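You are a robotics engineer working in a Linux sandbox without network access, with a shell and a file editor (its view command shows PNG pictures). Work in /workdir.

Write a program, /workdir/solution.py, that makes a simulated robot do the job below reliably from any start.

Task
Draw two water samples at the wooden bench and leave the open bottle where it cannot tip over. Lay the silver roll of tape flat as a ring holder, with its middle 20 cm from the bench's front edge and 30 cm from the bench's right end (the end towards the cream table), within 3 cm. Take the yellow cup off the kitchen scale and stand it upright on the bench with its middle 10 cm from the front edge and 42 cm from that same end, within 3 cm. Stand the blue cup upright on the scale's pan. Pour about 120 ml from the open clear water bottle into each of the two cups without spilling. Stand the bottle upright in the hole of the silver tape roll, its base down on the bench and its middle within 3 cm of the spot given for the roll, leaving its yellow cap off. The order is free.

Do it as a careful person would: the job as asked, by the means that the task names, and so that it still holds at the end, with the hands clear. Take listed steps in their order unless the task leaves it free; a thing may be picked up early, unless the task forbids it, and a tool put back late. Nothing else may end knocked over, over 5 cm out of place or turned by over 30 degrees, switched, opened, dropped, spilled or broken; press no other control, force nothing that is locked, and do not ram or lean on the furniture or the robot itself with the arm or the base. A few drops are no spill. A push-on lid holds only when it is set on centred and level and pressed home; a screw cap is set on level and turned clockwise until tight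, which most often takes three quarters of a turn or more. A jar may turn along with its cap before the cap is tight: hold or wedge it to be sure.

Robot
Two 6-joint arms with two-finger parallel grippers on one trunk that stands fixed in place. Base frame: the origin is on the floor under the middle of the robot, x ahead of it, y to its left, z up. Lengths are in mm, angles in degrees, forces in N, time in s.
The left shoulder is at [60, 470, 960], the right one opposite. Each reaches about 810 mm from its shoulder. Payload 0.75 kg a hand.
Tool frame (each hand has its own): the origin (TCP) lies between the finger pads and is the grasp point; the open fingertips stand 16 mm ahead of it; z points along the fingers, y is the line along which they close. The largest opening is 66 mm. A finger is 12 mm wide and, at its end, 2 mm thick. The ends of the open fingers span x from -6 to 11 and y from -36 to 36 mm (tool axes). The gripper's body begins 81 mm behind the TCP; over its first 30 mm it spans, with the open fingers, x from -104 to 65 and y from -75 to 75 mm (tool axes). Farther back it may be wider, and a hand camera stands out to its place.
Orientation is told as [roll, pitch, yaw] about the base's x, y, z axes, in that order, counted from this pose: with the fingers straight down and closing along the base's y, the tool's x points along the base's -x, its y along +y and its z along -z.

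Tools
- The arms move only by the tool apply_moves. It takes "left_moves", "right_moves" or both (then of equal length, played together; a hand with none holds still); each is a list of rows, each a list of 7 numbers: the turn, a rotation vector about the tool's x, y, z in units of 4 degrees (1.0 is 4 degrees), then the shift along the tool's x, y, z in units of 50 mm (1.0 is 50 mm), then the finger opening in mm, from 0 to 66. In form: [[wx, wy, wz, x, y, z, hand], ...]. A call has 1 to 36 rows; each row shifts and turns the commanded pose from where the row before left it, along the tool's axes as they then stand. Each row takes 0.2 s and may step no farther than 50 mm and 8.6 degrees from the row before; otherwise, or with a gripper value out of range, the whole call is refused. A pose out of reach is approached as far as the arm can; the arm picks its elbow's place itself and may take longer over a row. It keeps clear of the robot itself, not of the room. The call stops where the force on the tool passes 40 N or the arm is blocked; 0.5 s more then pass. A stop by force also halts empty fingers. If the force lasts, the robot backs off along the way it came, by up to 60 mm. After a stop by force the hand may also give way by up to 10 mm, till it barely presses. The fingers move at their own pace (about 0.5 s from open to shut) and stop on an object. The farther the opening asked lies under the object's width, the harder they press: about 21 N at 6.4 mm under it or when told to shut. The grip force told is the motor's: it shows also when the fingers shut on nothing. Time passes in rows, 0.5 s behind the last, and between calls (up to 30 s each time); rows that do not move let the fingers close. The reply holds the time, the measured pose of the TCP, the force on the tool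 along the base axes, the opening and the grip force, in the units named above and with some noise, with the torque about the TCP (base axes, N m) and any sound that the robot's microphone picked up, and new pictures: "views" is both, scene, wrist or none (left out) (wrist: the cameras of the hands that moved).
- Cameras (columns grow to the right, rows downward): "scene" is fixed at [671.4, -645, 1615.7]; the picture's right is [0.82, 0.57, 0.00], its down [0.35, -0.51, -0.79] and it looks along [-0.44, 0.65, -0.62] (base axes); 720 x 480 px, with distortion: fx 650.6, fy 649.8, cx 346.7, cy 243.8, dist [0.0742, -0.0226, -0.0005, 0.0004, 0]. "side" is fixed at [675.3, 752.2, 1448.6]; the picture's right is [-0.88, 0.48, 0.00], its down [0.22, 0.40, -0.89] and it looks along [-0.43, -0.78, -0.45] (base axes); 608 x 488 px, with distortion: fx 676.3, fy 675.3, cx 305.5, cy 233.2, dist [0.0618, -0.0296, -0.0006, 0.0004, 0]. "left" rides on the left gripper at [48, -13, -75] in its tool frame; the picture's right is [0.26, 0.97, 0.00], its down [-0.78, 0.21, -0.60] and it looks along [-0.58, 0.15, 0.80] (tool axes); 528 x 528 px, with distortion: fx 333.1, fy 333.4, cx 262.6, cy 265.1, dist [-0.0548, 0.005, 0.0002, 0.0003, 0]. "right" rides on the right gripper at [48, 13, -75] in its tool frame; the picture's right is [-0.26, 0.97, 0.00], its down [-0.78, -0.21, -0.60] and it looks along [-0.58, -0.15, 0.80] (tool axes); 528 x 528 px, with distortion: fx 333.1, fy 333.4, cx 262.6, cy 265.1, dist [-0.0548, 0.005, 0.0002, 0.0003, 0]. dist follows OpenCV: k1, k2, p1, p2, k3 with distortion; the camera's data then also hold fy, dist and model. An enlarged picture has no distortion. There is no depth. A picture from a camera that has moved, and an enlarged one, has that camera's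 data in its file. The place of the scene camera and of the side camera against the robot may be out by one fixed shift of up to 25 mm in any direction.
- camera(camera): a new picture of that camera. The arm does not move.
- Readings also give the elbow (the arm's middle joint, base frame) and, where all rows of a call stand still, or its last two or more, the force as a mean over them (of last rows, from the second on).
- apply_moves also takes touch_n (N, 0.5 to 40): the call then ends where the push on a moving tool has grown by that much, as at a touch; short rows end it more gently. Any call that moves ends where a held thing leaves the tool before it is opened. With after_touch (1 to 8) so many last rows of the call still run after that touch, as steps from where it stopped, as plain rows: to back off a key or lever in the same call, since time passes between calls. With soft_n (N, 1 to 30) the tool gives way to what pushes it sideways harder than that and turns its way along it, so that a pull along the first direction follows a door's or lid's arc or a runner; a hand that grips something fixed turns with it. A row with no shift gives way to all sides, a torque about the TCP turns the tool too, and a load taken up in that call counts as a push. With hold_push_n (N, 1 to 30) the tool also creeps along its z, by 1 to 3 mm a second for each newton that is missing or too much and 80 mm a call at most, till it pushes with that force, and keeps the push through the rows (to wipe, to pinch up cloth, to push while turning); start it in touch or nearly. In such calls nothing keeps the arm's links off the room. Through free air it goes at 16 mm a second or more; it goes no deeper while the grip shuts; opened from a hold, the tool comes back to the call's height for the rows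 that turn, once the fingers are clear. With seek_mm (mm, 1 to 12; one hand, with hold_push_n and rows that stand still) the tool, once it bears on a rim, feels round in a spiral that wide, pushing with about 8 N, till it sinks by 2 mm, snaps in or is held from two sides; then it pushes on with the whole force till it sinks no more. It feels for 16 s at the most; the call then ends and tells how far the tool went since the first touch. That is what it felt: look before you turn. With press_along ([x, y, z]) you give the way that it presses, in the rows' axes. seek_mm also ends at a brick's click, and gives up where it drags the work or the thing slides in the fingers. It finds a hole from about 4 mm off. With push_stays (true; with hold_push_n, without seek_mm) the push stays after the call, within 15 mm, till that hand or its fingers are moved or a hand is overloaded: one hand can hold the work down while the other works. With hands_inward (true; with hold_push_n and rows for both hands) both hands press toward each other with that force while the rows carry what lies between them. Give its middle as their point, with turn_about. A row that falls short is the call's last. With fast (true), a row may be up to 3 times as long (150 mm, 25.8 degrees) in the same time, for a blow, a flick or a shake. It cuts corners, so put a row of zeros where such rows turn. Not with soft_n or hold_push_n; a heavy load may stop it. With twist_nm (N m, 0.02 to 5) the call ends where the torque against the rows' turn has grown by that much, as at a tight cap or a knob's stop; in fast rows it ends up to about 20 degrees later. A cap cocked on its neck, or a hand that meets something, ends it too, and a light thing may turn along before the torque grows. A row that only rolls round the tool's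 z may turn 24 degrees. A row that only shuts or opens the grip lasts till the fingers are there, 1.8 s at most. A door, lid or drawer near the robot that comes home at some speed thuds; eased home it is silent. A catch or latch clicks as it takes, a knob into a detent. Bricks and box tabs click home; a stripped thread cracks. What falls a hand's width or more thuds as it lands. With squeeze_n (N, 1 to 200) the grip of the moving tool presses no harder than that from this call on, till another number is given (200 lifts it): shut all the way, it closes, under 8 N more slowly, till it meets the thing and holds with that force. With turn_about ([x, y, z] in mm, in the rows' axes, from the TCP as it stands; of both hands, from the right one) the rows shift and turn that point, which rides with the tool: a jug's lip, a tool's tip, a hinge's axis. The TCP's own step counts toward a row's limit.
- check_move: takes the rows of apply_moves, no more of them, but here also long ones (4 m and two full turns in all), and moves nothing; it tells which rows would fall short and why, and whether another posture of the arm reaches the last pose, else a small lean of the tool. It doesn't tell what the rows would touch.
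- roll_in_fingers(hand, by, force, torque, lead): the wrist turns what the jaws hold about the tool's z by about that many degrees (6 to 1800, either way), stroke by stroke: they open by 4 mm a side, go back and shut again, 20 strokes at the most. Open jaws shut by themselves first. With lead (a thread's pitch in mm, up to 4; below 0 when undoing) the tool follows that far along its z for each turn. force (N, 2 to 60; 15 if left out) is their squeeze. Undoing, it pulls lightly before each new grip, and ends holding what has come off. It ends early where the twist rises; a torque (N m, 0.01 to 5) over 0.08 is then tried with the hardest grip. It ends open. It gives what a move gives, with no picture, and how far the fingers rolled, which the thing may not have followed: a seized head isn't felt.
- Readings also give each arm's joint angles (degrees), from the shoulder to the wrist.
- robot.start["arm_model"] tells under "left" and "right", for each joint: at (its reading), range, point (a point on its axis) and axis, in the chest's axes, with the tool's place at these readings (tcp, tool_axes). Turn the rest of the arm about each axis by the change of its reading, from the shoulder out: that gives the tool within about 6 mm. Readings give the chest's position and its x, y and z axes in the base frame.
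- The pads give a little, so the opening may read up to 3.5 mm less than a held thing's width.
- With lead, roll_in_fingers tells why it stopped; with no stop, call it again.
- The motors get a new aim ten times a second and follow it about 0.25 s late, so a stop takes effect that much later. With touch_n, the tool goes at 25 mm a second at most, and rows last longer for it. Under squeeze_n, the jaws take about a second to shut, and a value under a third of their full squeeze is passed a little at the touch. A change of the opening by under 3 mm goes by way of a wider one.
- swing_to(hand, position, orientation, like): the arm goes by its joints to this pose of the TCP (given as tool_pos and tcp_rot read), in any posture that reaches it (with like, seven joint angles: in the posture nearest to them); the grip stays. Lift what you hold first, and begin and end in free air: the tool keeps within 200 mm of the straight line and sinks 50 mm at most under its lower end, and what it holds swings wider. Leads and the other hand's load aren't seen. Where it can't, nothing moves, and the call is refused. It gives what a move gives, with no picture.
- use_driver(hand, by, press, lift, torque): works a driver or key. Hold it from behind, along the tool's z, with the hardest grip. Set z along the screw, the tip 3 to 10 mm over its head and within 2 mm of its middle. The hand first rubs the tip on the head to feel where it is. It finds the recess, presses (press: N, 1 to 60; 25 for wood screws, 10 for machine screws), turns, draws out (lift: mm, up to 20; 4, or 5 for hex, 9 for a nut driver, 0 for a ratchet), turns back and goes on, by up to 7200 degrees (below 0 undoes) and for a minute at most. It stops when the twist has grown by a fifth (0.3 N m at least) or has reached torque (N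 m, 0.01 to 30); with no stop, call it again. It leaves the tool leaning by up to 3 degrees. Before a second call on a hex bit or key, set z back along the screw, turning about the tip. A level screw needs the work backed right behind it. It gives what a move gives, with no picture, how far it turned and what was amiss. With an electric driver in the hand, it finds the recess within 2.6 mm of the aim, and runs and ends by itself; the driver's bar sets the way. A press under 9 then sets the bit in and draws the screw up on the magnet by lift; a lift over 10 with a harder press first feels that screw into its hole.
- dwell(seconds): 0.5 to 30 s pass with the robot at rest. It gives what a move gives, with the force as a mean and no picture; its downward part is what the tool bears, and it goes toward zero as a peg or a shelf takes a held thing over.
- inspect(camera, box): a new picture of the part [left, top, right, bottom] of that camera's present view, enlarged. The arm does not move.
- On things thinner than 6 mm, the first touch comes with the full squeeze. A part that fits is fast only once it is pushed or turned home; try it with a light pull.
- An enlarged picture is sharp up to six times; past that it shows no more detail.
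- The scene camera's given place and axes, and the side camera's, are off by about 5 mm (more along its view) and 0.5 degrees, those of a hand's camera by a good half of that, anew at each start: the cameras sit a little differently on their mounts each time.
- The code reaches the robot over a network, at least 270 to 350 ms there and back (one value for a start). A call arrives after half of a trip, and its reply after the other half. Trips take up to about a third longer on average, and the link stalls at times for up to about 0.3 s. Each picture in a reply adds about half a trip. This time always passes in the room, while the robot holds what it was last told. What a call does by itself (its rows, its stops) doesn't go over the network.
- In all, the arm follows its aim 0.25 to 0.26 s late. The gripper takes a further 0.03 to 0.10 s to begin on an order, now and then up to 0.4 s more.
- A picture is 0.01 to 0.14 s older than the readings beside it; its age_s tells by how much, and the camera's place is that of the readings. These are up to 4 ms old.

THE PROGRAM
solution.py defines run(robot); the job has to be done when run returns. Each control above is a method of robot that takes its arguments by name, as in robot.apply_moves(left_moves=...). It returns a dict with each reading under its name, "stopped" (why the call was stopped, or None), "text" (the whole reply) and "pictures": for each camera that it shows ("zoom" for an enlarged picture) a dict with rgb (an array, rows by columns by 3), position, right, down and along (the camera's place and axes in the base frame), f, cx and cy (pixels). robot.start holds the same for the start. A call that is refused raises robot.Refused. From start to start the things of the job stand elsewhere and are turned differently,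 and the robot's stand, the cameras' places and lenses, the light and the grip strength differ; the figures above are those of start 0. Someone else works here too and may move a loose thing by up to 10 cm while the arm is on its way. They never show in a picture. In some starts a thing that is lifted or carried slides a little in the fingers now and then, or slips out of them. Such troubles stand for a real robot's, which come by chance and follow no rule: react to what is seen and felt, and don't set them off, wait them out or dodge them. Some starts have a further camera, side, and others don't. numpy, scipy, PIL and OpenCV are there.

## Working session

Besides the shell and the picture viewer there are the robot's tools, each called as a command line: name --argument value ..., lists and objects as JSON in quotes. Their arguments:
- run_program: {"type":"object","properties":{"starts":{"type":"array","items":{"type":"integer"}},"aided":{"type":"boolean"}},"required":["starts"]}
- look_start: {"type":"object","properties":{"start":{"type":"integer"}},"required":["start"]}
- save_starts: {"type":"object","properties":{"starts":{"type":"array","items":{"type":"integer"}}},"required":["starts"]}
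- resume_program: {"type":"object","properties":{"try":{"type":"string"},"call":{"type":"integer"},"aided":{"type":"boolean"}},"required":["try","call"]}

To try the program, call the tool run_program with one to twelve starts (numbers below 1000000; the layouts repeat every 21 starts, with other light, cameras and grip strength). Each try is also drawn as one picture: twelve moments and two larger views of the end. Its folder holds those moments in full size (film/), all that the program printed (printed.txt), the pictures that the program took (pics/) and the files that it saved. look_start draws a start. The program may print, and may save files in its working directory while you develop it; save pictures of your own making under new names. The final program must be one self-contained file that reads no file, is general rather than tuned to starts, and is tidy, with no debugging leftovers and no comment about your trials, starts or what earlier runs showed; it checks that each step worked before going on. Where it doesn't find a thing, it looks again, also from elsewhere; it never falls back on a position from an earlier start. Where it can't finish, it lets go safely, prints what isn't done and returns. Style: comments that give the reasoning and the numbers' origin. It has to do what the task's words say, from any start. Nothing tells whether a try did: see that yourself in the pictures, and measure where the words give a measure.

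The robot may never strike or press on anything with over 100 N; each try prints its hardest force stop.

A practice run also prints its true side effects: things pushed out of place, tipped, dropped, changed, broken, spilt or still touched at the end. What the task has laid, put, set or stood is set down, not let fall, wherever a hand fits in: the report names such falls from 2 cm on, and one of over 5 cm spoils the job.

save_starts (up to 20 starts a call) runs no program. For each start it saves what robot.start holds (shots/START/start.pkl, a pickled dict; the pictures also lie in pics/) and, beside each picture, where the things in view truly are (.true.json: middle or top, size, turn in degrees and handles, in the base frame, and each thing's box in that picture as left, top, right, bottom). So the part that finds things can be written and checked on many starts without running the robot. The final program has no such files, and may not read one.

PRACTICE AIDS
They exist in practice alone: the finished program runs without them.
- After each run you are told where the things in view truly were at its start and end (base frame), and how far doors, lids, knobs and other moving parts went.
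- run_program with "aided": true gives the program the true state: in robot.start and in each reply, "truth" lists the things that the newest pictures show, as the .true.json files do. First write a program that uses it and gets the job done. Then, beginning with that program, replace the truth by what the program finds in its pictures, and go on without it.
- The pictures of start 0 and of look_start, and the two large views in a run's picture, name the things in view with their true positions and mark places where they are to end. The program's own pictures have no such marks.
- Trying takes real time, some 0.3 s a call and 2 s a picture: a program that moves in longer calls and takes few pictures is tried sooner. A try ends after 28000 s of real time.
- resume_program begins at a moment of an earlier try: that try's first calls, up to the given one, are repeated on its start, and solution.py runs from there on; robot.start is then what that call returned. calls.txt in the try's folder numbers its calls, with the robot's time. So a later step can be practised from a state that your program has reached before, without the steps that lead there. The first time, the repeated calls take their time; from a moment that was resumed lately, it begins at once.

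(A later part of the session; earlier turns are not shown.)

```bash
cd /workdir/dev; cat p3_world.py
```

```text
# ---------------------------------------------------------------------------------------------
# What is where: one Kalman filter over the arms' errors, the cameras' errors and the things
# ---------------------------------------------------------------------------------------------
HANDS = ("left", "right")
JOINT_PLAY = 0.15       # degrees that constant joint offsets leave unexplained
STANDING = np.array([1, 1, 0, 0, 0, 0.0])   # a round thing on a level support has two freedoms
IN_FINGERS = np.array([3, 3, 3, 2.5, 2.5, 2.5])
REACHES = (12, 8, 5, 3, 3)      # how many pixels off an outline is sought, round by round
FAR_REACHES = (30, 20) + REACHES
LIKELY = 0.2            # share of an outline that must match before a place is tried out


def camera_pose(data):
    u, _, v = np.linalg.svd(np.array([data["right"], data["down"], data["along"]], float).T)
    return np.array(data["position"], float), u @ v


def read_pose(reply, hand):
    axes = Rotation.from_euler("xyz", reply[hand + "_tcp_rot"], degrees=True).as_matrix()
    return np.array(reply[hand + "_tool_pos"], float), axes @ FINGERS_DOWN


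class World:
    """The filter's state is a set of named blocks of six numbers, each a small correction."""

    def __init__(self, start):
        self.state, self.cov, self.slot = np.zeros(0), np.zeros((0, 0)), {}
        self.linkage = {hand: Linkage(start, hand) for hand in HANDS}
        self.joints, self.read, self.opening = {}, {}, {}
        self.anchor = {}    # the pose that each block of a camera or a thing corrects
        self.holder = {}    # the hand that a thing is in; its anchor is then in that hand's axes
        self.load = {hand: 0.0 for hand in HANDS}
        self.balance = {}
        for camera, data in start["pictures"].items():
            if camera in HANDS:
                self.anchor[camera] = compose(invert(read_pose(start, camera)), camera_pose(data))
                self.reset(camera, [2.5] * 3 + [0.25] * 3)
                self.reset((camera, "offsets"), [1.5, 2, 2, 3, 2.5, 3])
                self.reset((camera, "play"), [JOINT_PLAY] * 6)
                self.reset((camera, "give"), [0, 0.3, 0.3, 0.7, 0.7, 0.7])  # degrees per N m
                self.reset((camera, "base"), [1.5] * 3 + [0.15] * 3)
            else:
                self.anchor[camera] = camera_pose(data)
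                self.reset(camera, [13] * 3 + [0.4] * 3)
        self.note(start)

    def reset(self, key, spread):
        """Start a block anew, at zero and with this uncertainty."""
        if key not in self.slot:
            self.slot[key] = np.arange(len(self.state), len(self.state) + 6)
            self.state, self.cov = np.pad(self.state, (0, 6)), np.pad(self.cov, (0, 6))
        self.state[self.slot[key]] = 0
        self.cov[self.slot[key]] = self.cov[:, self.slot[key]] = 0
        self.loosen(key, spread)

    def loosen(self, key, spread):
        self.cov[self.slot[key], self.slot[key]] += np.square(spread)

    def doubt(self):
        """Make room for correcting a calibration that has settled on wrong edges."""
        for hand in HANDS:
            self.loosen((hand, "offsets"), [1.0] * 6)
        for name in set(self.poses()) - set(self.holder):
            self.loosen(name, 4 * STANDING)

    def block(self, key):
        return self.state[self.slot[key]]

    def note(self, reply):
        """Take over a reply's readings. The joints' play is forgotten as the arm moves on."""
        for hand in HANDS:
            joints = np.array(reply[hand + "_joint angles"])[Linkage.JOINTS]
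            kept = math.exp(-norm(joints - self.joints.get(hand, joints)) / 40)
            play = self.slot[hand, "play"]
            self.state[play] *= kept
            self.cov[play] *= kept
            self.cov[:, play] *= kept
            self.loosen((hand, "play"), JOINT_PLAY * math.sqrt(1 - kept * kept))
            self.joints[hand], self.read[hand] = joints, read_pose(reply, hand)
            self.opening[hand] = reply[hand + "_opening"]

    # ----- poses -----------------------------------------------------------------------------

    def joint_errors(self, hand, joints):
        """True minus read angles: offsets, play, and the give under the held weight."""
        errors = self.block((hand, "offsets")) + self.block((hand, "play"))
        if self.load[hand]:
            torque = self.linkage[hand].torque(joints, self.load[hand], own_weight=False)
            errors += self.block((hand, "give")) * torque
        return errors

    def base_error(self, hand):
        shoulder = self.linkage[hand].shoulder, np.eye(3)
        return compose(nudge(shoulder, self.block((hand, "base"))), invert(shoulder))

    def tool(self, hand):
        """Where the tool truly is."""
        forward, joints = self.linkage[hand].forward, self.joints[hand]
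        true = forward(joints + self.joint_errors(hand, joints))[0]
        finer = compose(invert(forward(joints)[0]), self.read[hand])  # angles read only to 0.1
        return compose(self.base_error(hand), compose(true, finer))

    def joints_for(self, hand, pose, near):
        """The joint readings at which the tool truly has this pose; None if out of reach."""
        joints = self.linkage[hand].inverse(compose(invert(self.base_error(hand)), pose), near)
        return None if joints is None else joints - self.joint_errors(hand, joints)

    def balls(self, hand, pose=None, opening=None):
        """Middles and radii of balls that cover an arm, now or at another pose of its tool."""
        pose = pose or self.tool(hand)
        finger = FINGER_BALLS + [0, (self.opening[hand] if opening is None else opening) / 2, 0, 0]
        local = np.vstack([finger, finger * [1, -1, 1, 1], BODY_BALLS,
                           np.r_[self.anchor[hand][0] - 5 * UP, HAND_CAMERA_R]])
        linkage = self.linkage[hand]
        joints = linkage.inverse(pose, 0)
        shoulder, _, elbow, wrist = linkage.forward(
            self.joints[hand] if joints is None else joints)[1][:4]
        links = np.vstack([np.linspace(elbow, shoulder, 4, False), np.linspace(wrist, elbow, 6)])
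        return (np.vstack([pose[0] + local[:, :3] @ pose[1].T, links]),
                np.r_[local[:, 3], np.full(len(links), LINK_R)])

    def knows(self, name):
        return name in self.anchor

    def carrier(self, name):
        return name if name in HANDS else self.holder.get(name)

    def local(self, name):
        return nudge(self.anchor[name], self.block(name))

    def pose(self, name):
        """The pose of a camera or a thing; a thing's origin is the middle of its foot."""
        hand = self.carrier(name)
        return compose(self.tool(hand), self.local(name)) if hand else self.local(name)

    def put(self, name, pose, spread):
        self.holder.pop(name, None)
        self.anchor[name] = pose
        self.reset(name, spread)

    def stand(self, name, place, spread):
        """Note a round thing as standing upright at a place, on the bench or on the scale."""
        self.put(name, (self.on_support(place), np.eye(3)), STANDING * spread)

    def take(self, name, hand):
        self.put(name, compose(invert(self.tool(hand)), self.pose(name)), IN_FINGERS)
        self.holder[name] = hand

    def on_support(self, places):
        """These places with the height of what lies under them."""
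        places = np.array(places, float)
        height = np.full(places.shape[:-1], BENCH_Z)
        if self.knows("scale"):
            middle, axes = self.pose("scale")
            local = (places[..., :2] - middle[:2]) @ axes[:2, :2]
            height += SCALE_H * (abs(local) < SCALE_HALF).all(-1)
        return np.concatenate([places[..., :2], height[..., None]], -1)

    def spot(self, name, local):
        """A place given in the bench's or the scale's own axes."""
        return self.on_support(compose(self.pose(name), (np.r_[local, 0], np.eye(3)))[0])

    def sensitivity(self, pose_of, name):
        """How a pose shifts and turns with each number of the state (6 rows)."""
        hand = self.carrier(name)
        keys = [name] + [(hand, part) for part in ("offsets", "play", "give", "base") if hand]
        before, rows = pose_of(name), np.zeros((6, len(self.state)))
        for i in np.concatenate([self.slot[key] for key in keys]):
            if self.cov[i, i] > 0:
                self.state[i] += 0.01
                after = pose_of(name)
                self.state[i] -= 0.01
                skew = after[1] @ before[1].T
                spin = np.degrees([skew[2, 1], skew[0, 2], skew[1, 0]])
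                rows[:, i] = np.r_[after[0] - before[0], spin] / 0.01
        return rows

    # ----- pictures --------------------------------------------------------------------------

    def picture(self, camera, data):
        """A balanced picture; a camera's balance comes from its first good view of the wood."""
        if camera in HANDS:
            self.read[camera] = compose(camera_pose(data), invert(self.anchor[camera]))
        if camera not in self.balance:
            raw = Picture(camera, data, np.ones(3))
            x, y = np.meshgrid(np.arange(250, 800, 8), np.arange(-500, 500, 8))
            pixels = raw.project(self.pose(camera), np.stack([x, y, 0 * x + BENCH_Z], -1))
            rgb = raw.sample(pixels)[raw.contains(pixels)]
            rgb = rgb[(rgb[:, 0] > 80) & (abs(rgb[:, 0] / (rgb[:, 2] + 1) - 1.52) < 0.35)]
            if len(rgb) < 300:
                return raw
            self.balance[camera] = WOOD / np.median(rgb, 0)
        return Picture(camera, data, self.balance[camera])

    @staticmethod
    def outline(name, pose, eye):
        if name == "scale":
            return scale_outline(pose)
        return bench_outline(pose, eye) if name == "bench" else round_outline(name, pose, eye)

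    def unhidden(self, name, eye, points, poses):
        """Which points of a thing have no other thing in front of them."""
        free = np.ones(points.shape[:-1], bool)
        for other, pose in poses.items():
            if other != name and other in SOLIDS:
                free &= ~behind(eye, points, pose, SOLIDS[other])
        return free

    def poses(self):
        return {name: self.pose(name) for name in LOOSE + ("scale", "bench") if self.knows(name)}

    def aim_camera(self, picture):
        """Search the turns of a camera that is still far off for the one that fits the things."""
        eye, poses = self.pose(picture.camera), self.poses()
        rows = self.sensitivity(self.pose, picture.camera)
        cov = rows @ self.cov @ rows.T
        distance = min([norm(poses[name][0] - eye[0]) for name in LOOSE if name in poses] or [500])
        doubt = math.sqrt(np.trace(cov[3:, 3:]) / 3
                          + np.trace(cov[:3, :3]) / 3 * math.degrees(1 / distance) ** 2)
        focal = picture.focal[0]
        if math.radians(doubt) * focal < 4:
            return None
        span = math.radians(min(3 * doubt, 10)) * focal
        shifts = np.array(list(itertools.product(np.arange(-span, span, 3), repeat=2)))[:, None]
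        best = 8, None      # fewer fitting points than this is chance
        for roll in np.linspace(-2, 2, 7) * math.sqrt(np.trace(cov[3:, 3:]) / 3):
            rolled, score = (eye[0], eye[1] @ about_z(roll)), np.zeros(len(shifts))
            for name in set(LOOSE) & set(poses) - set(self.holder):
                for mark in self.outline(name, poses[name], eye[0]):
                    if mark.colour:
                        pixels, normals = mark.seen_from(picture, rolled)
                        score += picture.agreement(mark, pixels + shifts, normals, 4).sum(1)
            if score.max() > best[0]:
                du, dv = np.degrees(shifts[score.argmax(), 0] / focal)
                best = score.max(), rolled[1] @ turn([dv, -du, 0])
        return None if best[1] is None else (rows[3:], turn_between(eye[1], best[1]))

    def measure(self, picture, names, reach, sensitivity):
        """Trace the outlines in a picture: per name the offsets, their sensitivity and noise."""
        eye, poses = self.pose(picture.camera), self.poses()
        eye_rows = sensitivity(self.pose, picture.camera)
        arms = [self.balls(hand) for hand in HANDS if hand != picture.camera]
        for name in names:
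            if name == "fingers":
                if picture.camera not in HANDS or picture.camera in self.holder.values():
                    continue
                pose, rows = self.tool(picture.camera), sensitivity(self.tool, picture.camera)
                marks = finger_outline(pose, self.opening[picture.camera])
            else:
                pose, rows = poses[name], sensitivity(self.pose, name)
                marks = self.outline(name, pose, eye[0])
            for mark in marks:
                pixels, normals = mark.seen_from(picture, eye)
                shown = picture.contains(pixels) & mark.valid
                if name != "fingers" and shown.any():
                    shown &= self.unhidden(name, eye[0], mark.points, poses)
                    for middles, radii in arms:
                        shown &= ~behind_balls(eye[0], mark.points, middles, radii)
                if not shown.any():
                    continue
                points, pixels, normals = mark.points[shown], pixels[shown], normals[shown]
                # Near things are traced in steps of more than a pixel, to reach as far in mm.
                grain = np.clip(0.8 * picture.focal[0] / norm(points - eye[0]).mean(), 1, 5)
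                offsets, found = picture.trace(mark, pixels, grain * normals, reach)
                covered = likeness("black", picture.sample((pixels - 2 * normals)[None]))[0] > 0.5
                pull = np.stack([((picture.project(eye, points + 0.1 * e) - pixels) * normals)
                                 .sum(1) / 0.1 for e in np.eye(3)], 1)
                slope = (np.c_[pull, np.radians(np.cross(points - pose[0], pull))] @ rows
                         - np.c_[pull, np.radians(np.cross(points - eye[0], pull))] @ eye_rows)
                # Neighbouring points err alike, so each counts for less than its own scatter.
                noise = 1.5 * np.hypot(0.4, mark.slack * norm(pull))
                yield (name, offsets[found], slope[found] / grain, noise[found] / grain,
                       (found | ~covered).sum())

    def solve(self, pictures, names, reaches):
        """The best state for these pictures, its covariance, and per name (fitting, expected).

        The filter itself is left as it was.
        """
        prior = self.state.copy()
        for rows, wanted in filter(None, map(self.aim_camera, pictures)):
            doubt = rows @ self.cov @ rows.T
            self.state += self.cov @ rows.T @ np.linalg.solve(doubt + 0.01 * np.eye(3), wanted)
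            if np.trace(doubt) > 3:     # a degree on each axis: it is in the wrong place as well
                reaches = FAR_REACHES
        cov, sensitivity = self.cov, functools.cache(self.sensitivity)
        tally = {name: np.zeros(2) for name in names}
        for reach in reaches:
            parts = [part for picture in pictures
                     for part in self.measure(picture, names, reach, sensitivity)]
            if not parts:
                break
            offsets, slope, noise = (np.concatenate([p[i] for p in parts]) for i in (1, 2, 3))
            wanted, left = offsets + slope @ (self.state - prior), offsets
            for _ in range(3):      # reweighting: points far from the rest are other edges
                weight = 1 / (noise ** 2 * (1 + (left / np.maximum(noise, reach / 4)) ** 2))
                info = slope.T @ (slope * weight[:, None])
                cov = self.cov @ np.linalg.inv(np.eye(len(prior)) + info @ self.cov)
                step = cov @ slope.T @ (weight * wanted)
                left = wanted - slope @ step
            self.state = prior + step
            tally = {name: np.zeros(2) for name in names}
            for name, offsets, _, noise, expected in parts:
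                tally[name] += (abs(offsets) < 2 * noise).sum(), expected
        best, self.state = self.state, prior
        return best, (cov + cov.T) / 2, tally

    def fit(self, pictures, names=None, reaches=REACHES):
        """Update the filter from pictures. Returns the names seen and those missed in place."""
        names = list(names or self.poses())
        seen, missed = [], []
        while names:
            state, cov, tally = self.solve(pictures, names, reaches)
            share = {name: fitting / expected for name, (fitting, expected) in tally.items()
                     if expected >= 12}
            worst = min(share, key=share.get, default=None)
            if worst is None or share[worst] > 0.5:
                self.state, self.cov = state, cov
                seen = [name for name in share if tally[name][0] >= 16]
                break
            names.remove(worst)     # it is not where it was, and must not drag the rest along
            missed.append(worst)
        return seen, missed

    def let_slide(self, name, pictures):
        """Allow for a held thing having shifted, starting it at the depth that fits best."""
        start, down = self.anchor[name], -self.local(name)[1][:, 2]

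        def fitting(slide):
            self.anchor[name] = shifted(start, slide * down)
            return self.solve(pictures, [name], (12, 6, 3, 3))[2][name][0] - slide / 7

        self.loosen(name, IN_FINGERS)
        self.anchor[name] = shifted(start, max((0, 7, 14, 21), key=fitting) * down)

    def rate(self, name, pictures, places, axes, step):
        """For places a step apart, the share of a thing's outline that the pictures show."""
        poses, scores = self.poses(), []
        top = places.mean(0) + (SOLIDS[name][-1][2] if name in SOLIDS else 0) * UP
        for picture in pictures:
            eye = self.pose(picture.camera)
            reach = np.clip(0.7 * step * picture.focal[0] / norm(top - eye[0]), 2.5, 12)
            total, count = np.zeros(len(places)), 1e-9
            for mark in self.outline(name, (places, axes), eye[0]):
                if mark.colour:
                    fit = picture.agreement(mark, *mark.seen_from(picture, eye), reach)
                    shown = mark.valid & self.unhidden(name, eye[0], mark.points, poses)
                    total, count = total + (fit * shown).sum(-1), count + mark.valid.sum(-1)
            scores.append(total / count)
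        return (np.max(scores, 0) + np.mean(scores, 0)) / 2

    def search(self, name, pictures, middle, span, step, yaws=(0,), height=None):
        """The rating and the pose of the best place within span of a middle."""
        def best_near(middle, span, step, yaw, count):
            x, y = (m + np.arange(-s, s + 0.1, step) for m, s in zip(middle, span * np.ones(2)))
            places = self.on_support(list(itertools.product(x, y)))
            if height is not None:
                places[:, 2] = height
            scores = self.rate(name, pictures, places, about_z(yaw), step)
            for _ in range(count):
                best = scores.argmax()
                yield scores[best], places[best], yaw
                scores[norm(places - places[best]) < 3 * step] = -1

        # The grid is coarse enough to underrate the true place, so the best few are refined.
        peaks = [peak for yaw in yaws for peak in best_near(middle, span, step, yaw, 5)]
        peaks = sorted(peaks, key=lambda peak: -peak[0])[:5]
        score, place, yaw = best_of([next(best_near(place, step, step / 2, yaw, 1))
                                     for _, place, yaw in peaks])
        return score, (place, about_z(yaw))

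    def find(self, name, pictures, span=None):
        """Seek a thing within span of its last place, or wherever the arms could work on it."""
        if name == "bench":
            score, pose = self.search(name, pictures, (270, -500), 160, 8, range(-12, 13, 4))
            spread = [20, 20, 0, 0, 0, 3]
        elif name == "scale":       # the task says that the yellow cup starts on it
            middle = self.pose("scale" if span else "yellow")[0]
            score, pose = self.search(name, pictures, middle, span or 80, 6, range(-90, 91, 6),
                                      BENCH_Z)
            spread = [20, 20, 0, 0, 0, 4]
        elif span:
            score, pose = self.search(name, pictures, self.pose(name)[0], span, 5)
            spread = STANDING * 10
        else:
            height = BENCH_Z + SCALE_H if name == "yellow" and not self.knows("scale") else None
            score, pose = self.search(name, pictures, (450, -50), (260, 400), 6, height=height)
            spread = STANDING * 40
        if score > LIKELY:
            self.put(name, pose, spread)
        return score > LIKELY

    def locate(self, name, pictures, span=None):
        """Find a thing and fit its outline; if either fails, all is left as it was."""
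        before = copy.deepcopy((self.state, self.cov, self.slot, self.anchor, self.holder))
        if self.find(name, pictures, span) and name in self.fit(pictures, [name])[0]:
            return True
        self.state, self.cov, self.slot, self.anchor, self.holder = before
        return False
```

```bash
cd /workdir/dev; cat p4_arm.py p5_eyes.py
```

```text
# ---------------------------------------------------------------------------------------------
# Moving an arm
# ---------------------------------------------------------------------------------------------
ROW_S, ROW_MM, ROW_DEG, MOST_ROWS = 0.2, 50.0, 4.0, 36      # the units and limits of apply_moves
REST_ROWS = 3           # the soft joints creep on for about a second after a move
ROOMY = 25.0            # more clearance than this makes a way no better
CEILING = BENCH_Z + BOTTLE_H + 30   # above this a hand passes over everything within its reach
NO_WAY = -1000.0
SWING_SPEED = 20.0      # degrees a second; faster, the joints' friction nears the force stop
BENT = 12.0             # degrees from straight at which the wrist still follows rows safely
ASTRAY = 90.0, 10.0     # mm and degrees from the command: twice what the loaded arm sags

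# The joints are soft and have friction, so a command has to lead the angle that is wanted.
# Fitted to the differences between commands and readings, joint by joint from the waist out.
SAG = np.array([0, 0.165, 0.095, 0.3, 0.25, 0])             # degrees per N m of weight
FRICTION = np.array([0.14, 0.52, 0.28, 0.3, 0.22, 0.26])    # degrees, the way the joint turns
DRAG = np.array([0, 0.058, 0.02, 0, 0, 0])                  # more of that per N m
LOAD_COUNTS = 1.6       # a load makes the arm sag this much more than its own weight does
# Reversing a heavy joint jolts the arm, which is not worth it for less than this many degrees.
TRIFLE = np.array([0.04, 0.13, 0.1, 0.1, 0.08, 0.08])


def gap_to(points, pose, solid):
    """How far points are from a thing; below zero inside it."""
    local = (points - pose[0]) @ pose[1]
    radius, bottom, top = np.array(solid, float).T[..., None]
    out = norm(local[:, :2]) - radius
    over = np.maximum(bottom - local[:, 2], local[:, 2] - top)
    return np.where((out > 0) & (over > 0), np.hypot(out, over), np.maximum(out, over)).min(0)


def hull(name):
    """Points on a thing's surface, in its own axes."""
    spokes = np.array([level(a) for a in range(0, 360, 20)])
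    return np.vstack([radius * spokes + h * UP for radius, bottom, top in SOLIDS[name]
                      for h in np.linspace(bottom, top, 2 + int(top - bottom) // 25)])


def way_through(poses, step=25.0):
    """Poses along straight lines through the given ones, at most step mm or step / 3 deg apart."""
    way = [poses[0]]
    for a, b in zip(poses, poses[1:]):
        count = math.ceil(max(norm(b[0] - a[0]), 3 * norm(turn_between(a[1], b[1])), 1e-6) / step)
        way += [between(a, b, (i + 1) / count) for i in range(count)]
    return way


def eased(seconds, rest=REST_ROWS):
    """For each row the share of a move that is done by then, starting and stopping gently."""
    count = max(math.ceil(seconds / ROW_S), 1)
    share = np.minimum(np.arange(1, count + 1 + rest) / count, 1)
    return share ** 2 * (3 - 2 * share)


class Arm:
    """Moves one tool to true poses, which the World turns into readings."""

    def __init__(self, robot, world, hand):
        self.robot, self.world, self.hand = robot, world, hand
        self.other = HANDS[1 - HANDS.index(hand)]
        self.linkage = world.linkage[hand]
        self.command, self.opening = world.read[hand], OPEN
        self.sense = np.zeros(6, int)   # the way in which each joint last turned: 1 or -1
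        self.extra = np.zeros((3, 6))   # lead found missing lately, in rows indexed by sense

    def pose(self):
        return self.world.tool(self.hand)

    def bearing(self, place):
        """The heading of a place from the shoulder: the wrist is straightest when aimed so."""
        return heading(place - self.linkage.shoulder)

    # ----- planning --------------------------------------------------------------------------

    def joints_along(self, way, near=0.0, planning=True):
        """Joint readings along a way; None if it leaves the reach or whirls the wrist round.

        Plans keep further from the limits, to leave something for later corrections.
        """
        margin, straightest = (8, 42) if planning else (0, 12)
        path = []
        for pose in way:
            joints = self.world.joints_for(self.hand, pose, near)
            if joints is None or (abs(joints - self.linkage.limits.mean(1))
                                  > np.ptp(self.linkage.limits, axis=1) / 2 - margin).any():
                return None
            if joints[2] < straightest or (path and abs(joints - path[-1]).max() > 60):
                return None
            path.append(joints)
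            near = joints[3]
        return path

    def clearance(self, way, opening=None, touching=(), load=None, others=None):
        """The least gap, along a way, from this arm and its load to everything else.

        touching names things that the arm may touch; load is (name, pose in the tool's axes).
        """
        world, gaps = self.world, [ROOMY]
        carried = [name for name, hand in world.holder.items() if hand == self.hand]
        if load is None and carried:
            load = carried[0], world.local(carried[0])
        things = {name: pose for name, pose in world.poses().items()
                  if name in SOLIDS and name not in (*touching, *carried, load and load[0])}
        middles, radii = map(np.concatenate, zip(*(world.balls(self.hand, pose, opening)
                                                   for pose in way)))
        for beside in others or [None]:
            far_middles, far_radii = world.balls(self.other, beside)
            gaps.append((norm(middles[:, None] - far_middles) - radii[:, None] - far_radii).min()
                        - 15)   # the arms' own planner wants more room than things need
        if load:
            surface = np.vstack([place + hull(load[0]) @ axes.T
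                                 for place, axes in (compose(pose, load[1]) for pose in way)])
            middles, radii = np.vstack([middles, surface]), np.pad(radii, (0, len(surface)))
        gaps += [(gap_to(middles, pose, SOLIDS[name]) - radii).min()
                 for name, pose in things.items()]
        return min(*gaps, (middles[:, 2] - radii - world.on_support(middles)[:, 2]).min())

    def room(self, poses, near=0.0, planning=True, **options):
        """The clearance along lines through these poses; NO_WAY if the arm can't follow them."""
        way = way_through(poses)
        path = self.joints_along(way, near, planning)
        if path is None or min(abs(joints[4]) for joints in path) < 6:  # a straight wrist whirls
            return NO_WAY
        return self.clearance(way, **options)

    def ease(self, pose):
        """A rating of the posture, up to 0.

        The joints' friction shows as force on the tool, the more so the straighter the elbow and
        the wrist are; with both nearly straight it can set off the force stop by itself.
        """
        joints = self.world.joints_for(self.hand, pose, 0)
        if joints is None:
            return NO_WAY
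        return min(joints[2] - 72, 0) / 3 + min(abs(joints[4]) - 20, 0) / 2

    def above(self, pose, ceiling, near=0.0):
        """A pose up and back from this one, from which the hand can swing over everything."""
        bearing, options = self.bearing(pose[0]), []
        for pitch, back in itertools.product((0, 20), range(0, 201, 25)):
            high = pose[0] - back * level(bearing), turn(pitch * level(bearing - 90)) @ pose[1]
            middles, radii = self.world.balls(self.hand, high)
            high = shifted(high, max(0, ceiling - (middles[:, 2] - radii)[:-10].min()) * UP)
            room = min(self.room([pose, high], near, planning=False), self.room([high]), 12)
            options.append((room + self.ease(high) / 5 - pitch / 20 - back / 200, high))
        return best_of(options)[1]

    # ----- moving ----------------------------------------------------------------------------

    def joints_at(self, pose, near):
        joints = self.world.joints_for(self.hand, pose, near)
        if joints is None:
            raise Trouble(f"the {self.hand} arm can't reach where it has to go")
        return joints

    def command_for(self, joints):
        """The command that brings the joints to these readings, coming the way they last turned."""
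        torque = self.linkage.torque(joints, LOAD_COUNTS * self.world.load[self.hand])
        lead = self.sense * (FRICTION + DRAG * abs(torque)) - SAG * torque
        return self.linkage.forward(joints + lead + self.extra[self.sense, range(6)])[0]

    def order(self, control, command, **arguments):
        """Call a control that is to end with this commanded pose, and check that it did.

        Rows are steps from the robot's own commanded pose, so ours must never part from it.
        """
        try:
            reply = control(**arguments)
        except self.robot.Refused as refusal:
            raise Trouble(f"the {self.hand} arm refused to move: {refusal}") from refusal
        self.world.note(reply)
        self.command, read = command, self.world.read[self.hand]
        off = norm(np.array([read[0] - command[0], turn_between(read[1], command[1])]))
        if reply["stopped"] or "out of reach" in reply["text"] or (off > ASTRAY).any():
            # A stop makes the reading the command; a row out of reach ends the call where it is.
            self.extra[:] = 0
            joints = self.world.joints[self.hand]
            self.command = read if reply["stopped"] else self.command_for(joints)
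            raise Mishap(self.hand, reply["stopped"] or f"the {self.hand} arm fell short")

    def send(self, commands):
        """Command these poses, one a row or, where a step is too long for that, more."""
        commands = way_through([self.command, *commands])[1:]
        for first in range(0, len(commands), MOST_ROWS):
            rows, (place, axes) = [], self.command
            for pose in commands[first:first + MOST_ROWS]:
                rows.append([*(turn_between(axes, pose[1]) @ axes / ROW_DEG).tolist(),
                             *((pose[0] - place) @ axes / ROW_MM).tolist(), self.opening])
                place, axes = pose
            self.order(self.robot.apply_moves, (place, axes), **{self.hand + "_moves": rows})

    def follow(self, path, times, rest=REST_ROWS):
        """Take the joints through these readings at about these times."""
        at = eased(times[-1], rest) * times[-1]
        commands, turned_at, sense = [], path[0], self.sense
        for joints in np.transpose([np.interp(at, times, angles) for angles in zip(*path)]):
            change = np.where(abs(joints - turned_at) > TRIFLE, joints - turned_at, 0)
            turned_at = turned_at + change
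            sense = np.where(change, np.sign(change), sense).astype(int)
            self.sense += np.sign(sense - self.sense)   # a reversal takes two rows
            self.extra *= np.exp(-abs(change) / 30)
            commands.append(self.command_for(joints))
        self.send(commands)
        if rest:    # what the joints that moved fell short by is added to their lead
            short = path[-1] - self.joints_at(self.pose(), path[-1][3])
            self.extra[self.sense, range(6)] += short * (turned_at != path[0])
            self.extra = self.extra.clip(-1.5, 1.5)

    def move(self, *poses, speed=80.0, rest=REST_ROWS):
        """Run along lines through these poses; for the speed, 4 mm count as one degree."""
        way = way_through([self.pose(), *poses], 8)
        path = self.joints_along(way, self.world.joints[self.hand][3], planning=False)
        if path is None:
            raise Trouble(f"the {self.hand} arm can't reach where it has to go")
        lengths = np.cumsum([0] + [max(norm(b[0] - a[0]), 4 * norm(turn_between(a[1], b[1])), 1e-6)
                                   for a, b in zip(way, way[1:])])
        self.follow(path, lengths / speed, rest)

    def sweep(self, joints, rest=REST_ROWS):
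        """Turn each joint evenly to these readings."""
        start = self.world.joints[self.hand]
        self.follow((start, joints), (0, max(abs(joints - start).max() / SWING_SPEED, 2)), rest)

    def swing(self, pose):
        """Go to a pose by the joints; unlike a line, this may pass the straight wrist.

        Rows can stick where the wrist is straight, so that short stretch is left to swing_to.
        For more than that, swing_to doesn't keep close enough to a known way.
        """
        start, end = self.world.joints[self.hand], self.joints_at(pose, 0)
        if start[4] * end[4] < 0:
            shares = (abs(start[4]) + np.array([-BENT, BENT])) / abs(end[4] - start[4])
            before, after = start + np.outer(shares.clip(0, 1), end - start)
            self.sweep(before, rest=0)
            place, axes = command = self.command_for(after)
            angles = Rotation.from_matrix(axes @ FINGERS_DOWN).as_euler("xyz", degrees=True)
            with contextlib.suppress(Trouble):      # if it refuses, the rows have to do
                self.order(self.robot.swing_to, command, hand=self.hand, position=place.tolist(),
                           orientation=angles.tolist(), like=np.insert(after, 2, 0).tolist())
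        self.sweep(end)

    def roll(self, by, speed):
        """Turn the last joint alone; the others keep their commands and so stay as they are."""
        place, axes = self.command
        self.sense[5] = np.sign(by * self.linkage.sign[5]) or self.sense[5]
        self.send([(place, axes @ about_z(by * share))
                   for share in eased(abs(by) / speed, 2 * REST_ROWS)])

    def settle(self, pose, within=1.5, tries=4):
        """Correct until the tool is there; within may differ along the tool's three axes."""
        for _ in range(tries):
            place, axes = self.pose()
            if ((abs((pose[0] - place) @ axes) < within).all()
                    and norm(turn_between(axes, pose[1])) < 0.8):
                return
            self.move(pose, speed=40)

    def grip(self, opening):
        """Set the fingers, and give them a second to get there."""
        self.opening = float(opening)
        self.send([self.command] * 5)

    def travel(self, pose):
        """Take the empty hand to a pose: straight if there is room, else over everything."""
        here, near = self.pose(), self.world.joints[self.hand][3]
        if (self.room([here, pose], near, planning=False) > self.clearance([here, pose]) - 3
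                and abs(self.joints_along(way_through([here, pose]), near, False)[-1][3]) < 90):
            self.move(pose)
            return
        for ceiling in CEILING + np.array([0, 40, 80]):     # a swing sags between its ends
            out, back = self.above(here, ceiling, near), self.above(pose, ceiling)
            path = np.linspace(self.joints_at(out, near), self.joints_at(back, 0), 16)
            if self.clearance([self.linkage.forward(joints)[0] for joints in path]) > 12:
                break
        if norm(out[0] - here[0]) > 1:
            self.move(out, rest=0)
        self.swing(back)
        if norm(back[0] - pose[0]) > 1:
            self.move(pose)
# ---------------------------------------------------------------------------------------------
# Looking
# ---------------------------------------------------------------------------------------------
STRAY = 130.0           # others move things by up to 100 mm
SIGHT = about_y(-19)[:, 2]  # in the tool's axes, the line of sight that the fingers hide least


class Eyes:
    """Takes pictures and keeps the World up to date with them."""

    def __init__(self, robot, world):
        self.robot, self.world = robot, world
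        self.first = {camera: world.picture(camera, data)
                      for camera, data in robot.start["pictures"].items()}
        self.fixed = [camera for camera in self.first if camera not in HANDS]

    def snap(self, camera):
        return self.world.picture(camera, self.robot.camera(camera=camera)["pictures"][camera])

    def zoom(self, camera, point, radius):
        """An enlarged picture of what lies within radius of a point; None if it is out of view."""
        eye, whole = self.world.pose(camera), self.first[camera]
        middle = whole.project(eye, point)
        half = radius * whole.focal[0] / norm(point - eye[0])
        box = np.clip([middle - half, middle + half], 0, whole.size).astype(int)
        if (box[1] - box[0] < 0.7 * half).any() or (point - eye[0]) @ eye[1][:, 2] < 0:
            return None
        reply = self.robot.inspect(camera=camera, box=box.ravel().tolist())
        return self.world.picture(camera, reply["pictures"]["zoom"])

    def take(self, cameras, point=None, radius=190):
        """Pictures from these cameras and, if a point is given, of it from the fixed ones."""
        zooms = [self.zoom(camera, point, radius) for camera in self.fixed if point is not None]
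        return [self.snap(camera) for camera in cameras] + list(filter(None, zooms))

    def study(self, pictures, afresh=None):
        """Fit all things, and seek those that have gone. Returns the names of the things seen.

        The thing named afresh is sought without trusting that it has stayed in its place.
        """
        world = self.world
        names = [name for name in world.poses() if name != afresh]
        seen, missed = world.fit(pictures, names)
        if len(missed) > 1:     # likelier than that both have moved is that a camera is off
            world.doubt()
            seen, missed = world.fit(pictures, names, FAR_REACHES)
        for name in missed + [afresh]:
            if name in LOOSE + ("scale",) and name not in world.holder:
                if world.locate(name, pictures, STRAY):
                    seen.append(name)
        return seen

    def viewpoint(self, hand, point, distance, yaw, down):
        """The tool's pose from which its camera has a point in plain view at this distance."""
        axes = aim(yaw, down)
        return point - axes @ (distance * SIGHT + self.world.local(hand)[0]), axes

    def viewpoints(self, arm, points, distance, others=None):
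        """Poses for watching these points, the best first: roomy, steep and with nothing between."""
        world, middle, rated = self.world, np.mean(points, 0), []
        poses = world.poses()
        arms = [world.balls(arm.other, beside) for beside in others or [None]]
        for farther, off, down in itertools.product((0, 50, 110), (0, -20, 20, -40, 40),
                                                    (85, 70, 55, 40)):
            pose = self.viewpoint(arm.hand, middle, distance + farther, arm.bearing(middle) + off,
                                  down)
            eye = compose(pose, world.local(arm.hand))[0]
            shown = world.unhidden(None, eye, points, poses)
            for middles, radii in arms:
                shown &= ~behind_balls(eye, points, middles, radii)
            room = arm.room([pose], others=others)
            if room > 10:
                rated.append((room + 60 * shown.mean() + (down - abs(off) - farther) / 10, pose))
        return [pose for _, pose in sorted(rated, key=lambda option: -option[0])]
```

```bash
cd /workdir/dev; cat p6_job.py
```

```text
# ---------------------------------------------------------------------------------------------
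# Handling the things
# ---------------------------------------------------------------------------------------------
HAND_FOR = {"tape": "right", "bottle": "right", "yellow": "left", "blue": "left"}
TITLE = {"tape": "roll", "bottle": "bottle", "yellow": "yellow cup", "blue": "blue cup",
         "scale": "scale", "bench": "bench's corner"}
GRAMS = {"tape": 250.0, "yellow": 45.0, "blue": 45.0, "bottle": 430.0}  # as they make an arm sag
LIFT = 16.0             # things are carried this low, so that one that slips has not far to fall
OVER_ROLL = TAPE_H + 12
THINNEST = {"tape": 9.0, "yellow": 1.0, "blue": 1.0, "bottle": 52.0}    # they read 18, 3 and 59
HOVER = 42.0            # this far above a pinch the fingertips are clear of the wall

# The roll and the cups are wider than the fingers open, so they are pinched by their wall:
# the wall's radius and height there, its lean, and the opening to go in with.
PINCH = {"tape": ((TAPE_R + TAPE_HOLE_R) / 2, TAPE_H - 14, 0.0, 48.0),
         "yellow": (CUP_RIM_R - 1.5, CUP_H - 7, CUP_TAPER, 36.0),
         "blue": (CUP_RIM_R - 1.5, CUP_H - 7, CUP_TAPER, 36.0)}

# The bottle is held from the side near its weight's middle, high enough for the hand's camera,
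# which hangs 65 mm under the fingers, to pass over the roll.
BOTTLE_GRIP_H = 102.0


def pinch_pose(name, place, side, yaw, down):
    """The tool astride a thing's wall, on the left (side 1) or the right (side -1) of it."""
    radius, height, taper, _ = PINCH[name]
    # Slanting fingers trail behind their tips; this centres them on the curved wall.
    ahead = 9 * math.cos(math.radians(down)) * level(yaw)
    return (place + side * radius * level(yaw + 90) + ahead + height * UP,
            turn(-side * taper * level(yaw)) @ aim(yaw, down))


def pinch_way(pinch):
    """The tool's poses toward a pinch: with the thing in view, over its wall, astride it."""
    over = shifted(pinch, HOVER * UP)
    return shifted(over, -50 * pinch[1][:, 2]), over, pinch


def widest(name):
    return max(radius for radius, _, _ in SOLIDS[name])


class Handler:
    """Grasps, carries and sets down the four loose things, looking before and after."""

    def __init__(self, robot):
        self.world = World(robot.start)
        self.eyes = Eyes(robot, self.world)
        self.arms = {hand: Arm(robot, self.world, hand) for hand in HANDS}
        self.arm_for = {name: self.arms[hand] for name, hand in HAND_FOR.items()}
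        self.grams = dict(GRAMS)
        self.engaged = {}   # the thing that a hand's fingers are around, shut on it or not

    def place_of(self, name):
        return self.world.pose(name)[0]

    def bottle_in_roll(self):
        offset = self.place_of("bottle") - self.place_of("tape")
        return norm(offset[:2]) < TAPE_HOLE_R and offset[2] < TAPE_H

    def is_empty(self, name):
        """Whether the fingers have shut too far to have this thing between them."""
        return self.world.opening[HAND_FOR[name]] < THINNEST[name]

    # ----- looking ---------------------------------------------------------------------------

    def sight(self, arm, name):
        """Find a standing thing afresh: from here, from further off, or anywhere on the bench."""
        eyes, place = self.eyes, self.place_of(name)

        def look():
            return name in eyes.study(eyes.take([arm.hand], place + 60 * UP, 220), afresh=name)

        if look():
            return
        for pose in eyes.viewpoints(arm, place + [[0, 0, 230.0]], 200)[::4][:3]:
            arm.travel(pose)
            if look():
                return
        if not self.world.locate(name, eyes.take([arm.hand, *eyes.fixed])):
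            raise Trouble(f"the {TITLE[name]} is not to be seen standing anywhere")

    def check_place(self, name, expected, hand):
        """A Mishap for this hand if a thing has been found away from where it was expected."""
        if norm(self.place_of(name) - expected) > 15:
            raise Mishap(hand, f"the {TITLE[name]} is not where it was")

    def approach(self, name, way):
        """Bring a hand up to a thing in stages, looking whether somebody has moved it.

        way() gives the poses toward the thing, for its place as it is known by then. The last
        two are returned: the one that the hand has reached, and the grasp.
        """
        arm = self.arm_for[name]
        for stage in range(len(way()) - 1):
            expected = self.place_of(name)
            arm.travel(way()[stage])
            self.sight(arm, name)
            self.check_place(name, expected, arm.hand)
        if norm(arm.pose()[0] - way()[-2][0]) > 30:     # it had to look from elsewhere
            arm.travel(way()[-2])
        self.engaged[arm.hand] = name
        return way()[-2:]

    def check_hold(self, name, hands=None):
        """Measure anew how a thing sits in the fingers; a Mishap if it has left them."""
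        world, hand = self.world, HAND_FOR[name]
        pictures = self.eyes.take(hands or [hand],
                                  self.place_of(name) + SOLIDS[name][-1][2] / 2 * UP)
        world.let_slide(name, pictures)
        seen = name in self.eyes.study(pictures)
        if not seen:
            world.loosen(name, 3 * IN_FINGERS)
            seen = (name in world.fit(pictures, [name], FAR_REACHES)[0]
                    or world.locate(name, pictures, STRAY))
        foot = self.place_of(name)
        if foot[2] - world.on_support(foot)[2] < 4 or (not seen and self.is_empty(name)):
            world.stand(name, foot, 5)
            raise Mishap(hand, f"the {TITLE[name]} has slipped")

    # ----- grasping --------------------------------------------------------------------------

    def plan_pinch(self, name, goal):
        """The steepest pinch that has room both here and at the goal: side, down and yaw."""
        arm = self.arm_for[name]

        def best_yaw(place, side, down):
            options = []
            for off in range(-90, 91, 15):
                pose = pinch_pose(name, place, side, arm.bearing(place) + off, down)
                room = arm.room(pinch_way(pose), touching=[name])
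                options.append((min(room, 15) - abs(off) / 30, arm.bearing(place) + off))
            return best_of(options)

        plans = []
        for down, side in itertools.product((88, 75, 66, 58, 50, 42), (1, -1)):
            if plans and best_of(plans)[0] > 15 + down / 5:
                break
            (here, yaw), (there, _) = (best_yaw(place, side, down)
                                       for place in (self.place_of(name), goal))
            plans.append((min(here, there) + down / 5, min(here, there), side, down, yaw))
        _, room, *plan = best_of(plans)
        if room < 0:
            raise Trouble(f"there is no room to move the {TITLE[name]}")
        return plan

    def straddle(self, name, goal):
        """Bring the open fingers down on either side of a thing's wall."""
        arm = self.arm_for[name]
        side, down, yaw = self.plan_pinch(name, goal)
        over, grasp = self.approach(
            name, lambda: pinch_way(pinch_pose(name, self.place_of(name), side, yaw, down)))
        arm.grip(PINCH[name][3])
        arm.settle(over, 2.5, 2)
        arm.move(grasp, speed=40)
        arm.settle(grasp, (2.5, 1.2, 2.5), 3)

    def bottle_way(self, yaw, down):
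        """The tool's poses toward the bottle: two to look from, tips just short of it, holding."""
        grasp = self.place_of("bottle") + BOTTLE_GRIP_H * UP, aim(yaw, down)
        return [shifted(grasp, up * UP - back * level(yaw))
                for back, up in ((110, 25), (72, 12), (38, 0), (0, 0))]

    def reach_round_bottle(self):
        """The fingers open only 2 mm wider than the bottle, so they are centred from close by."""
        arm, options = self.arm_for["bottle"], []
        for off, down in itertools.product(range(-40, 41, 8), (4, 12, 20)):
            yaw = arm.bearing(self.place_of("bottle")) + off
            room = arm.room(self.bottle_way(yaw, down), touching=["bottle"])
            options.append((min(room, 12) - abs(off) / 8 - down / 8, room, yaw, down))
        _, room, yaw, down = best_of(options)
        if room < 0:
            raise Trouble("there is no room to grasp the bottle")
        near, grasp = self.approach("bottle", lambda: self.bottle_way(yaw, down))
        arm.settle(near, (3, 0.5, 3), 6)
        halfway = between(near, grasp, 0.35)
        arm.move(halfway, speed=25)
        arm.settle(halfway, (3, 0.5, 4), 4)
        arm.move(grasp, speed=20)
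        arm.settle(grasp, (3, 1.5, 2), 2)

    def grasp(self, name, goal=None):
        """See to it that a thing is in its hand."""
        hand = HAND_FOR[name]
        if self.engaged.get(hand) != name:
            self.release(hand)
            if name == "bottle":
                self.reach_round_bottle()
            else:
                self.straddle(name, goal)
            self.arms[hand].grip(0)
            if self.is_empty(name):
                raise Mishap(hand, f"the fingers have missed the {TITLE[name]}")
        if name not in self.world.holder:
            self.world.take(name, hand)

    def release(self, hand):
        """Open the fingers and draw them off: upward from a wall, backward from the bottle."""
        arm, name = self.arms[hand], self.engaged.get(hand)
        if not name:
            return
        self.rest(name)
        arm.grip(PINCH[name][3] if name in PINCH else OPEN)
        here = arm.pose()
        if name in PINCH:
            arm.move(*pinch_way(here)[1::-1], speed=50)
        else:
            back = -level(heading(here[1][:, 2]))
            arm.move(shifted(here, 40 * back), speed=25, rest=0)
            arm.move(shifted(here, 100 * back + 25 * UP), speed=60)
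        del self.engaged[hand]
        arm.grip(OPEN)
        self.sight(arm, name)

    # ----- carrying --------------------------------------------------------------------------

    def tool_for(self, name, place, yaw=None):
        """The tool's pose that has the held thing upright at a place.

        yaw is the heading of the hand; without it the hand turns as little as may be.
        """
        local, tool = self.world.local(name), self.arm_for[name].pose()[1]
        axes = tool @ local[1]
        righting = turn(unit(np.cross(axes[:, 2], UP)) * lean(axes))
        if yaw is not None:
            righting = about_z(yaw + 90 - heading((righting @ tool)[:, 1])) @ righting
        return compose((place, righting @ axes), invert(local))

    def best_yaw(self, name, place):
        """The heading that leaves the hand the most room to set a thing down and draw off."""
        arm, options = self.arm_for[name], []
        touching = ["tape"] if norm(place - self.place_of("tape")) < TAPE_HOLE_R else []
        for off in range(-88, 89, 8):
            low = self.tool_for(name, place + 15 * UP, arm.bearing(place) + off)
            room = arm.room([shifted(low, HOVER * UP), low], touching=touching)
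            options.append((min(room, 15) + arm.ease(low) / 2 - abs(off) / 12, off))
        return arm.bearing(place) + best_of(options)[1]

    def route(self, arm, end):
        """The lowest and straightest way with room for the held thing from here to a pose."""
        here, near = arm.pose(), self.world.joints[arm.hand][3]
        across = unit(np.cross(UP, end[0] - here[0]))
        options = []
        for higher, aside in itertools.product((0, 20, 50, 110), (0, 40, -40, 80, -80, 130, -130)):
            height = max(here[0][2], end[0][2]) + higher
            a, b = (shifted(pose, (height - pose[0][2]) * UP) for pose in (here, end))
            way = [a, shifted(between(a, b, 0.5), aside * across), b]
            room = arm.room(way, near, planning=False)
            options.append((min(room, 10) - higher / 25 - abs(aside) / 60, room, way + [end]))
            if options[0][0] >= 10:
                break
        _, room, way = best_of(options)
        if room < 2:
            raise Trouble("there is no free way for what the hand holds")
        return way

    def lift(self, name):
        """Raise a held thing off its support, and see that it has come along."""
        arm, foot = self.arm_for[name], self.place_of(name)
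        height = OVER_ROLL if name == "bottle" and self.bottle_in_roll() else LIFT
        rise = self.world.on_support(foot)[2] + height - foot[2]
        if rise > 4:
            self.world.load[arm.hand] = self.grams[name]
            raised = shifted(arm.pose(), rise * UP)
            arm.move(raised, speed=25)
            arm.settle(raised, 3, 2)
            self.check_hold(name)

    def carry(self, name, end, hands=None):
        """Take a held thing to a pose of the tool. end() gives it, anew after each look."""
        arm = self.arm_for[name]
        self.lift(name)
        arm.move(*self.route(arm, end()), speed=50)
        self.check_hold(name, hands)
        arm.settle(end(), 2.5, 3)

    def rest(self, name):
        """Note that a thing stands on its support again, which now bears its weight."""
        if name in self.world.holder:
            self.world.stand(name, self.place_of(name), 3)
        self.world.load[HAND_FOR[name]] = 0.0
        self.arm_for[name].extra[:] = 0     # what the arm fell short by was the support's doing

    def lower(self, name, place):
        arm = self.arm_for[name]
        arm.move(self.tool_for(name, place + 3 * UP), speed=25)
        down = self.tool_for(name, place - 2 * UP)      # 2 mm for the error in its height
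        arm.move(down, speed=12)
        if arm.pose()[0][2] > down[0][2] + 1:
            arm.move(shifted(arm.pose(), (down[0] - arm.pose()[0]) * UP), speed=12)
        if self.place_of(name)[2] > place[2] + 8:
            raise Mishap(arm.hand, f"the {TITLE[name]} has come down on something")
        self.rest(name)

    def put(self, name, spot):
        """Move a thing to a spot and let go of it. Each look makes the spot's place more exact."""
        def place():
            return self.world.spot(*spot)

        self.grasp(name, place())
        yaw = self.best_yaw(name, place())
        self.carry(name, lambda: self.tool_for(name, place() + LIFT * UP, yaw))
        self.lower(name, place())
        self.release(HAND_FOR[name])

    def recover(self, hand):
        """After a mishap: keep a thing that is still well held, upright; else draw the hand off."""
        arm, name = self.arms[hand], self.engaged.get(hand)
        if name in self.world.holder and self.world.load[hand]:
            arm.move((arm.pose()[0] + LIFT * UP, self.tool_for(name, np.zeros(3))[1]), speed=40)
            self.check_hold(name)
        else:
            self.release(hand)
```

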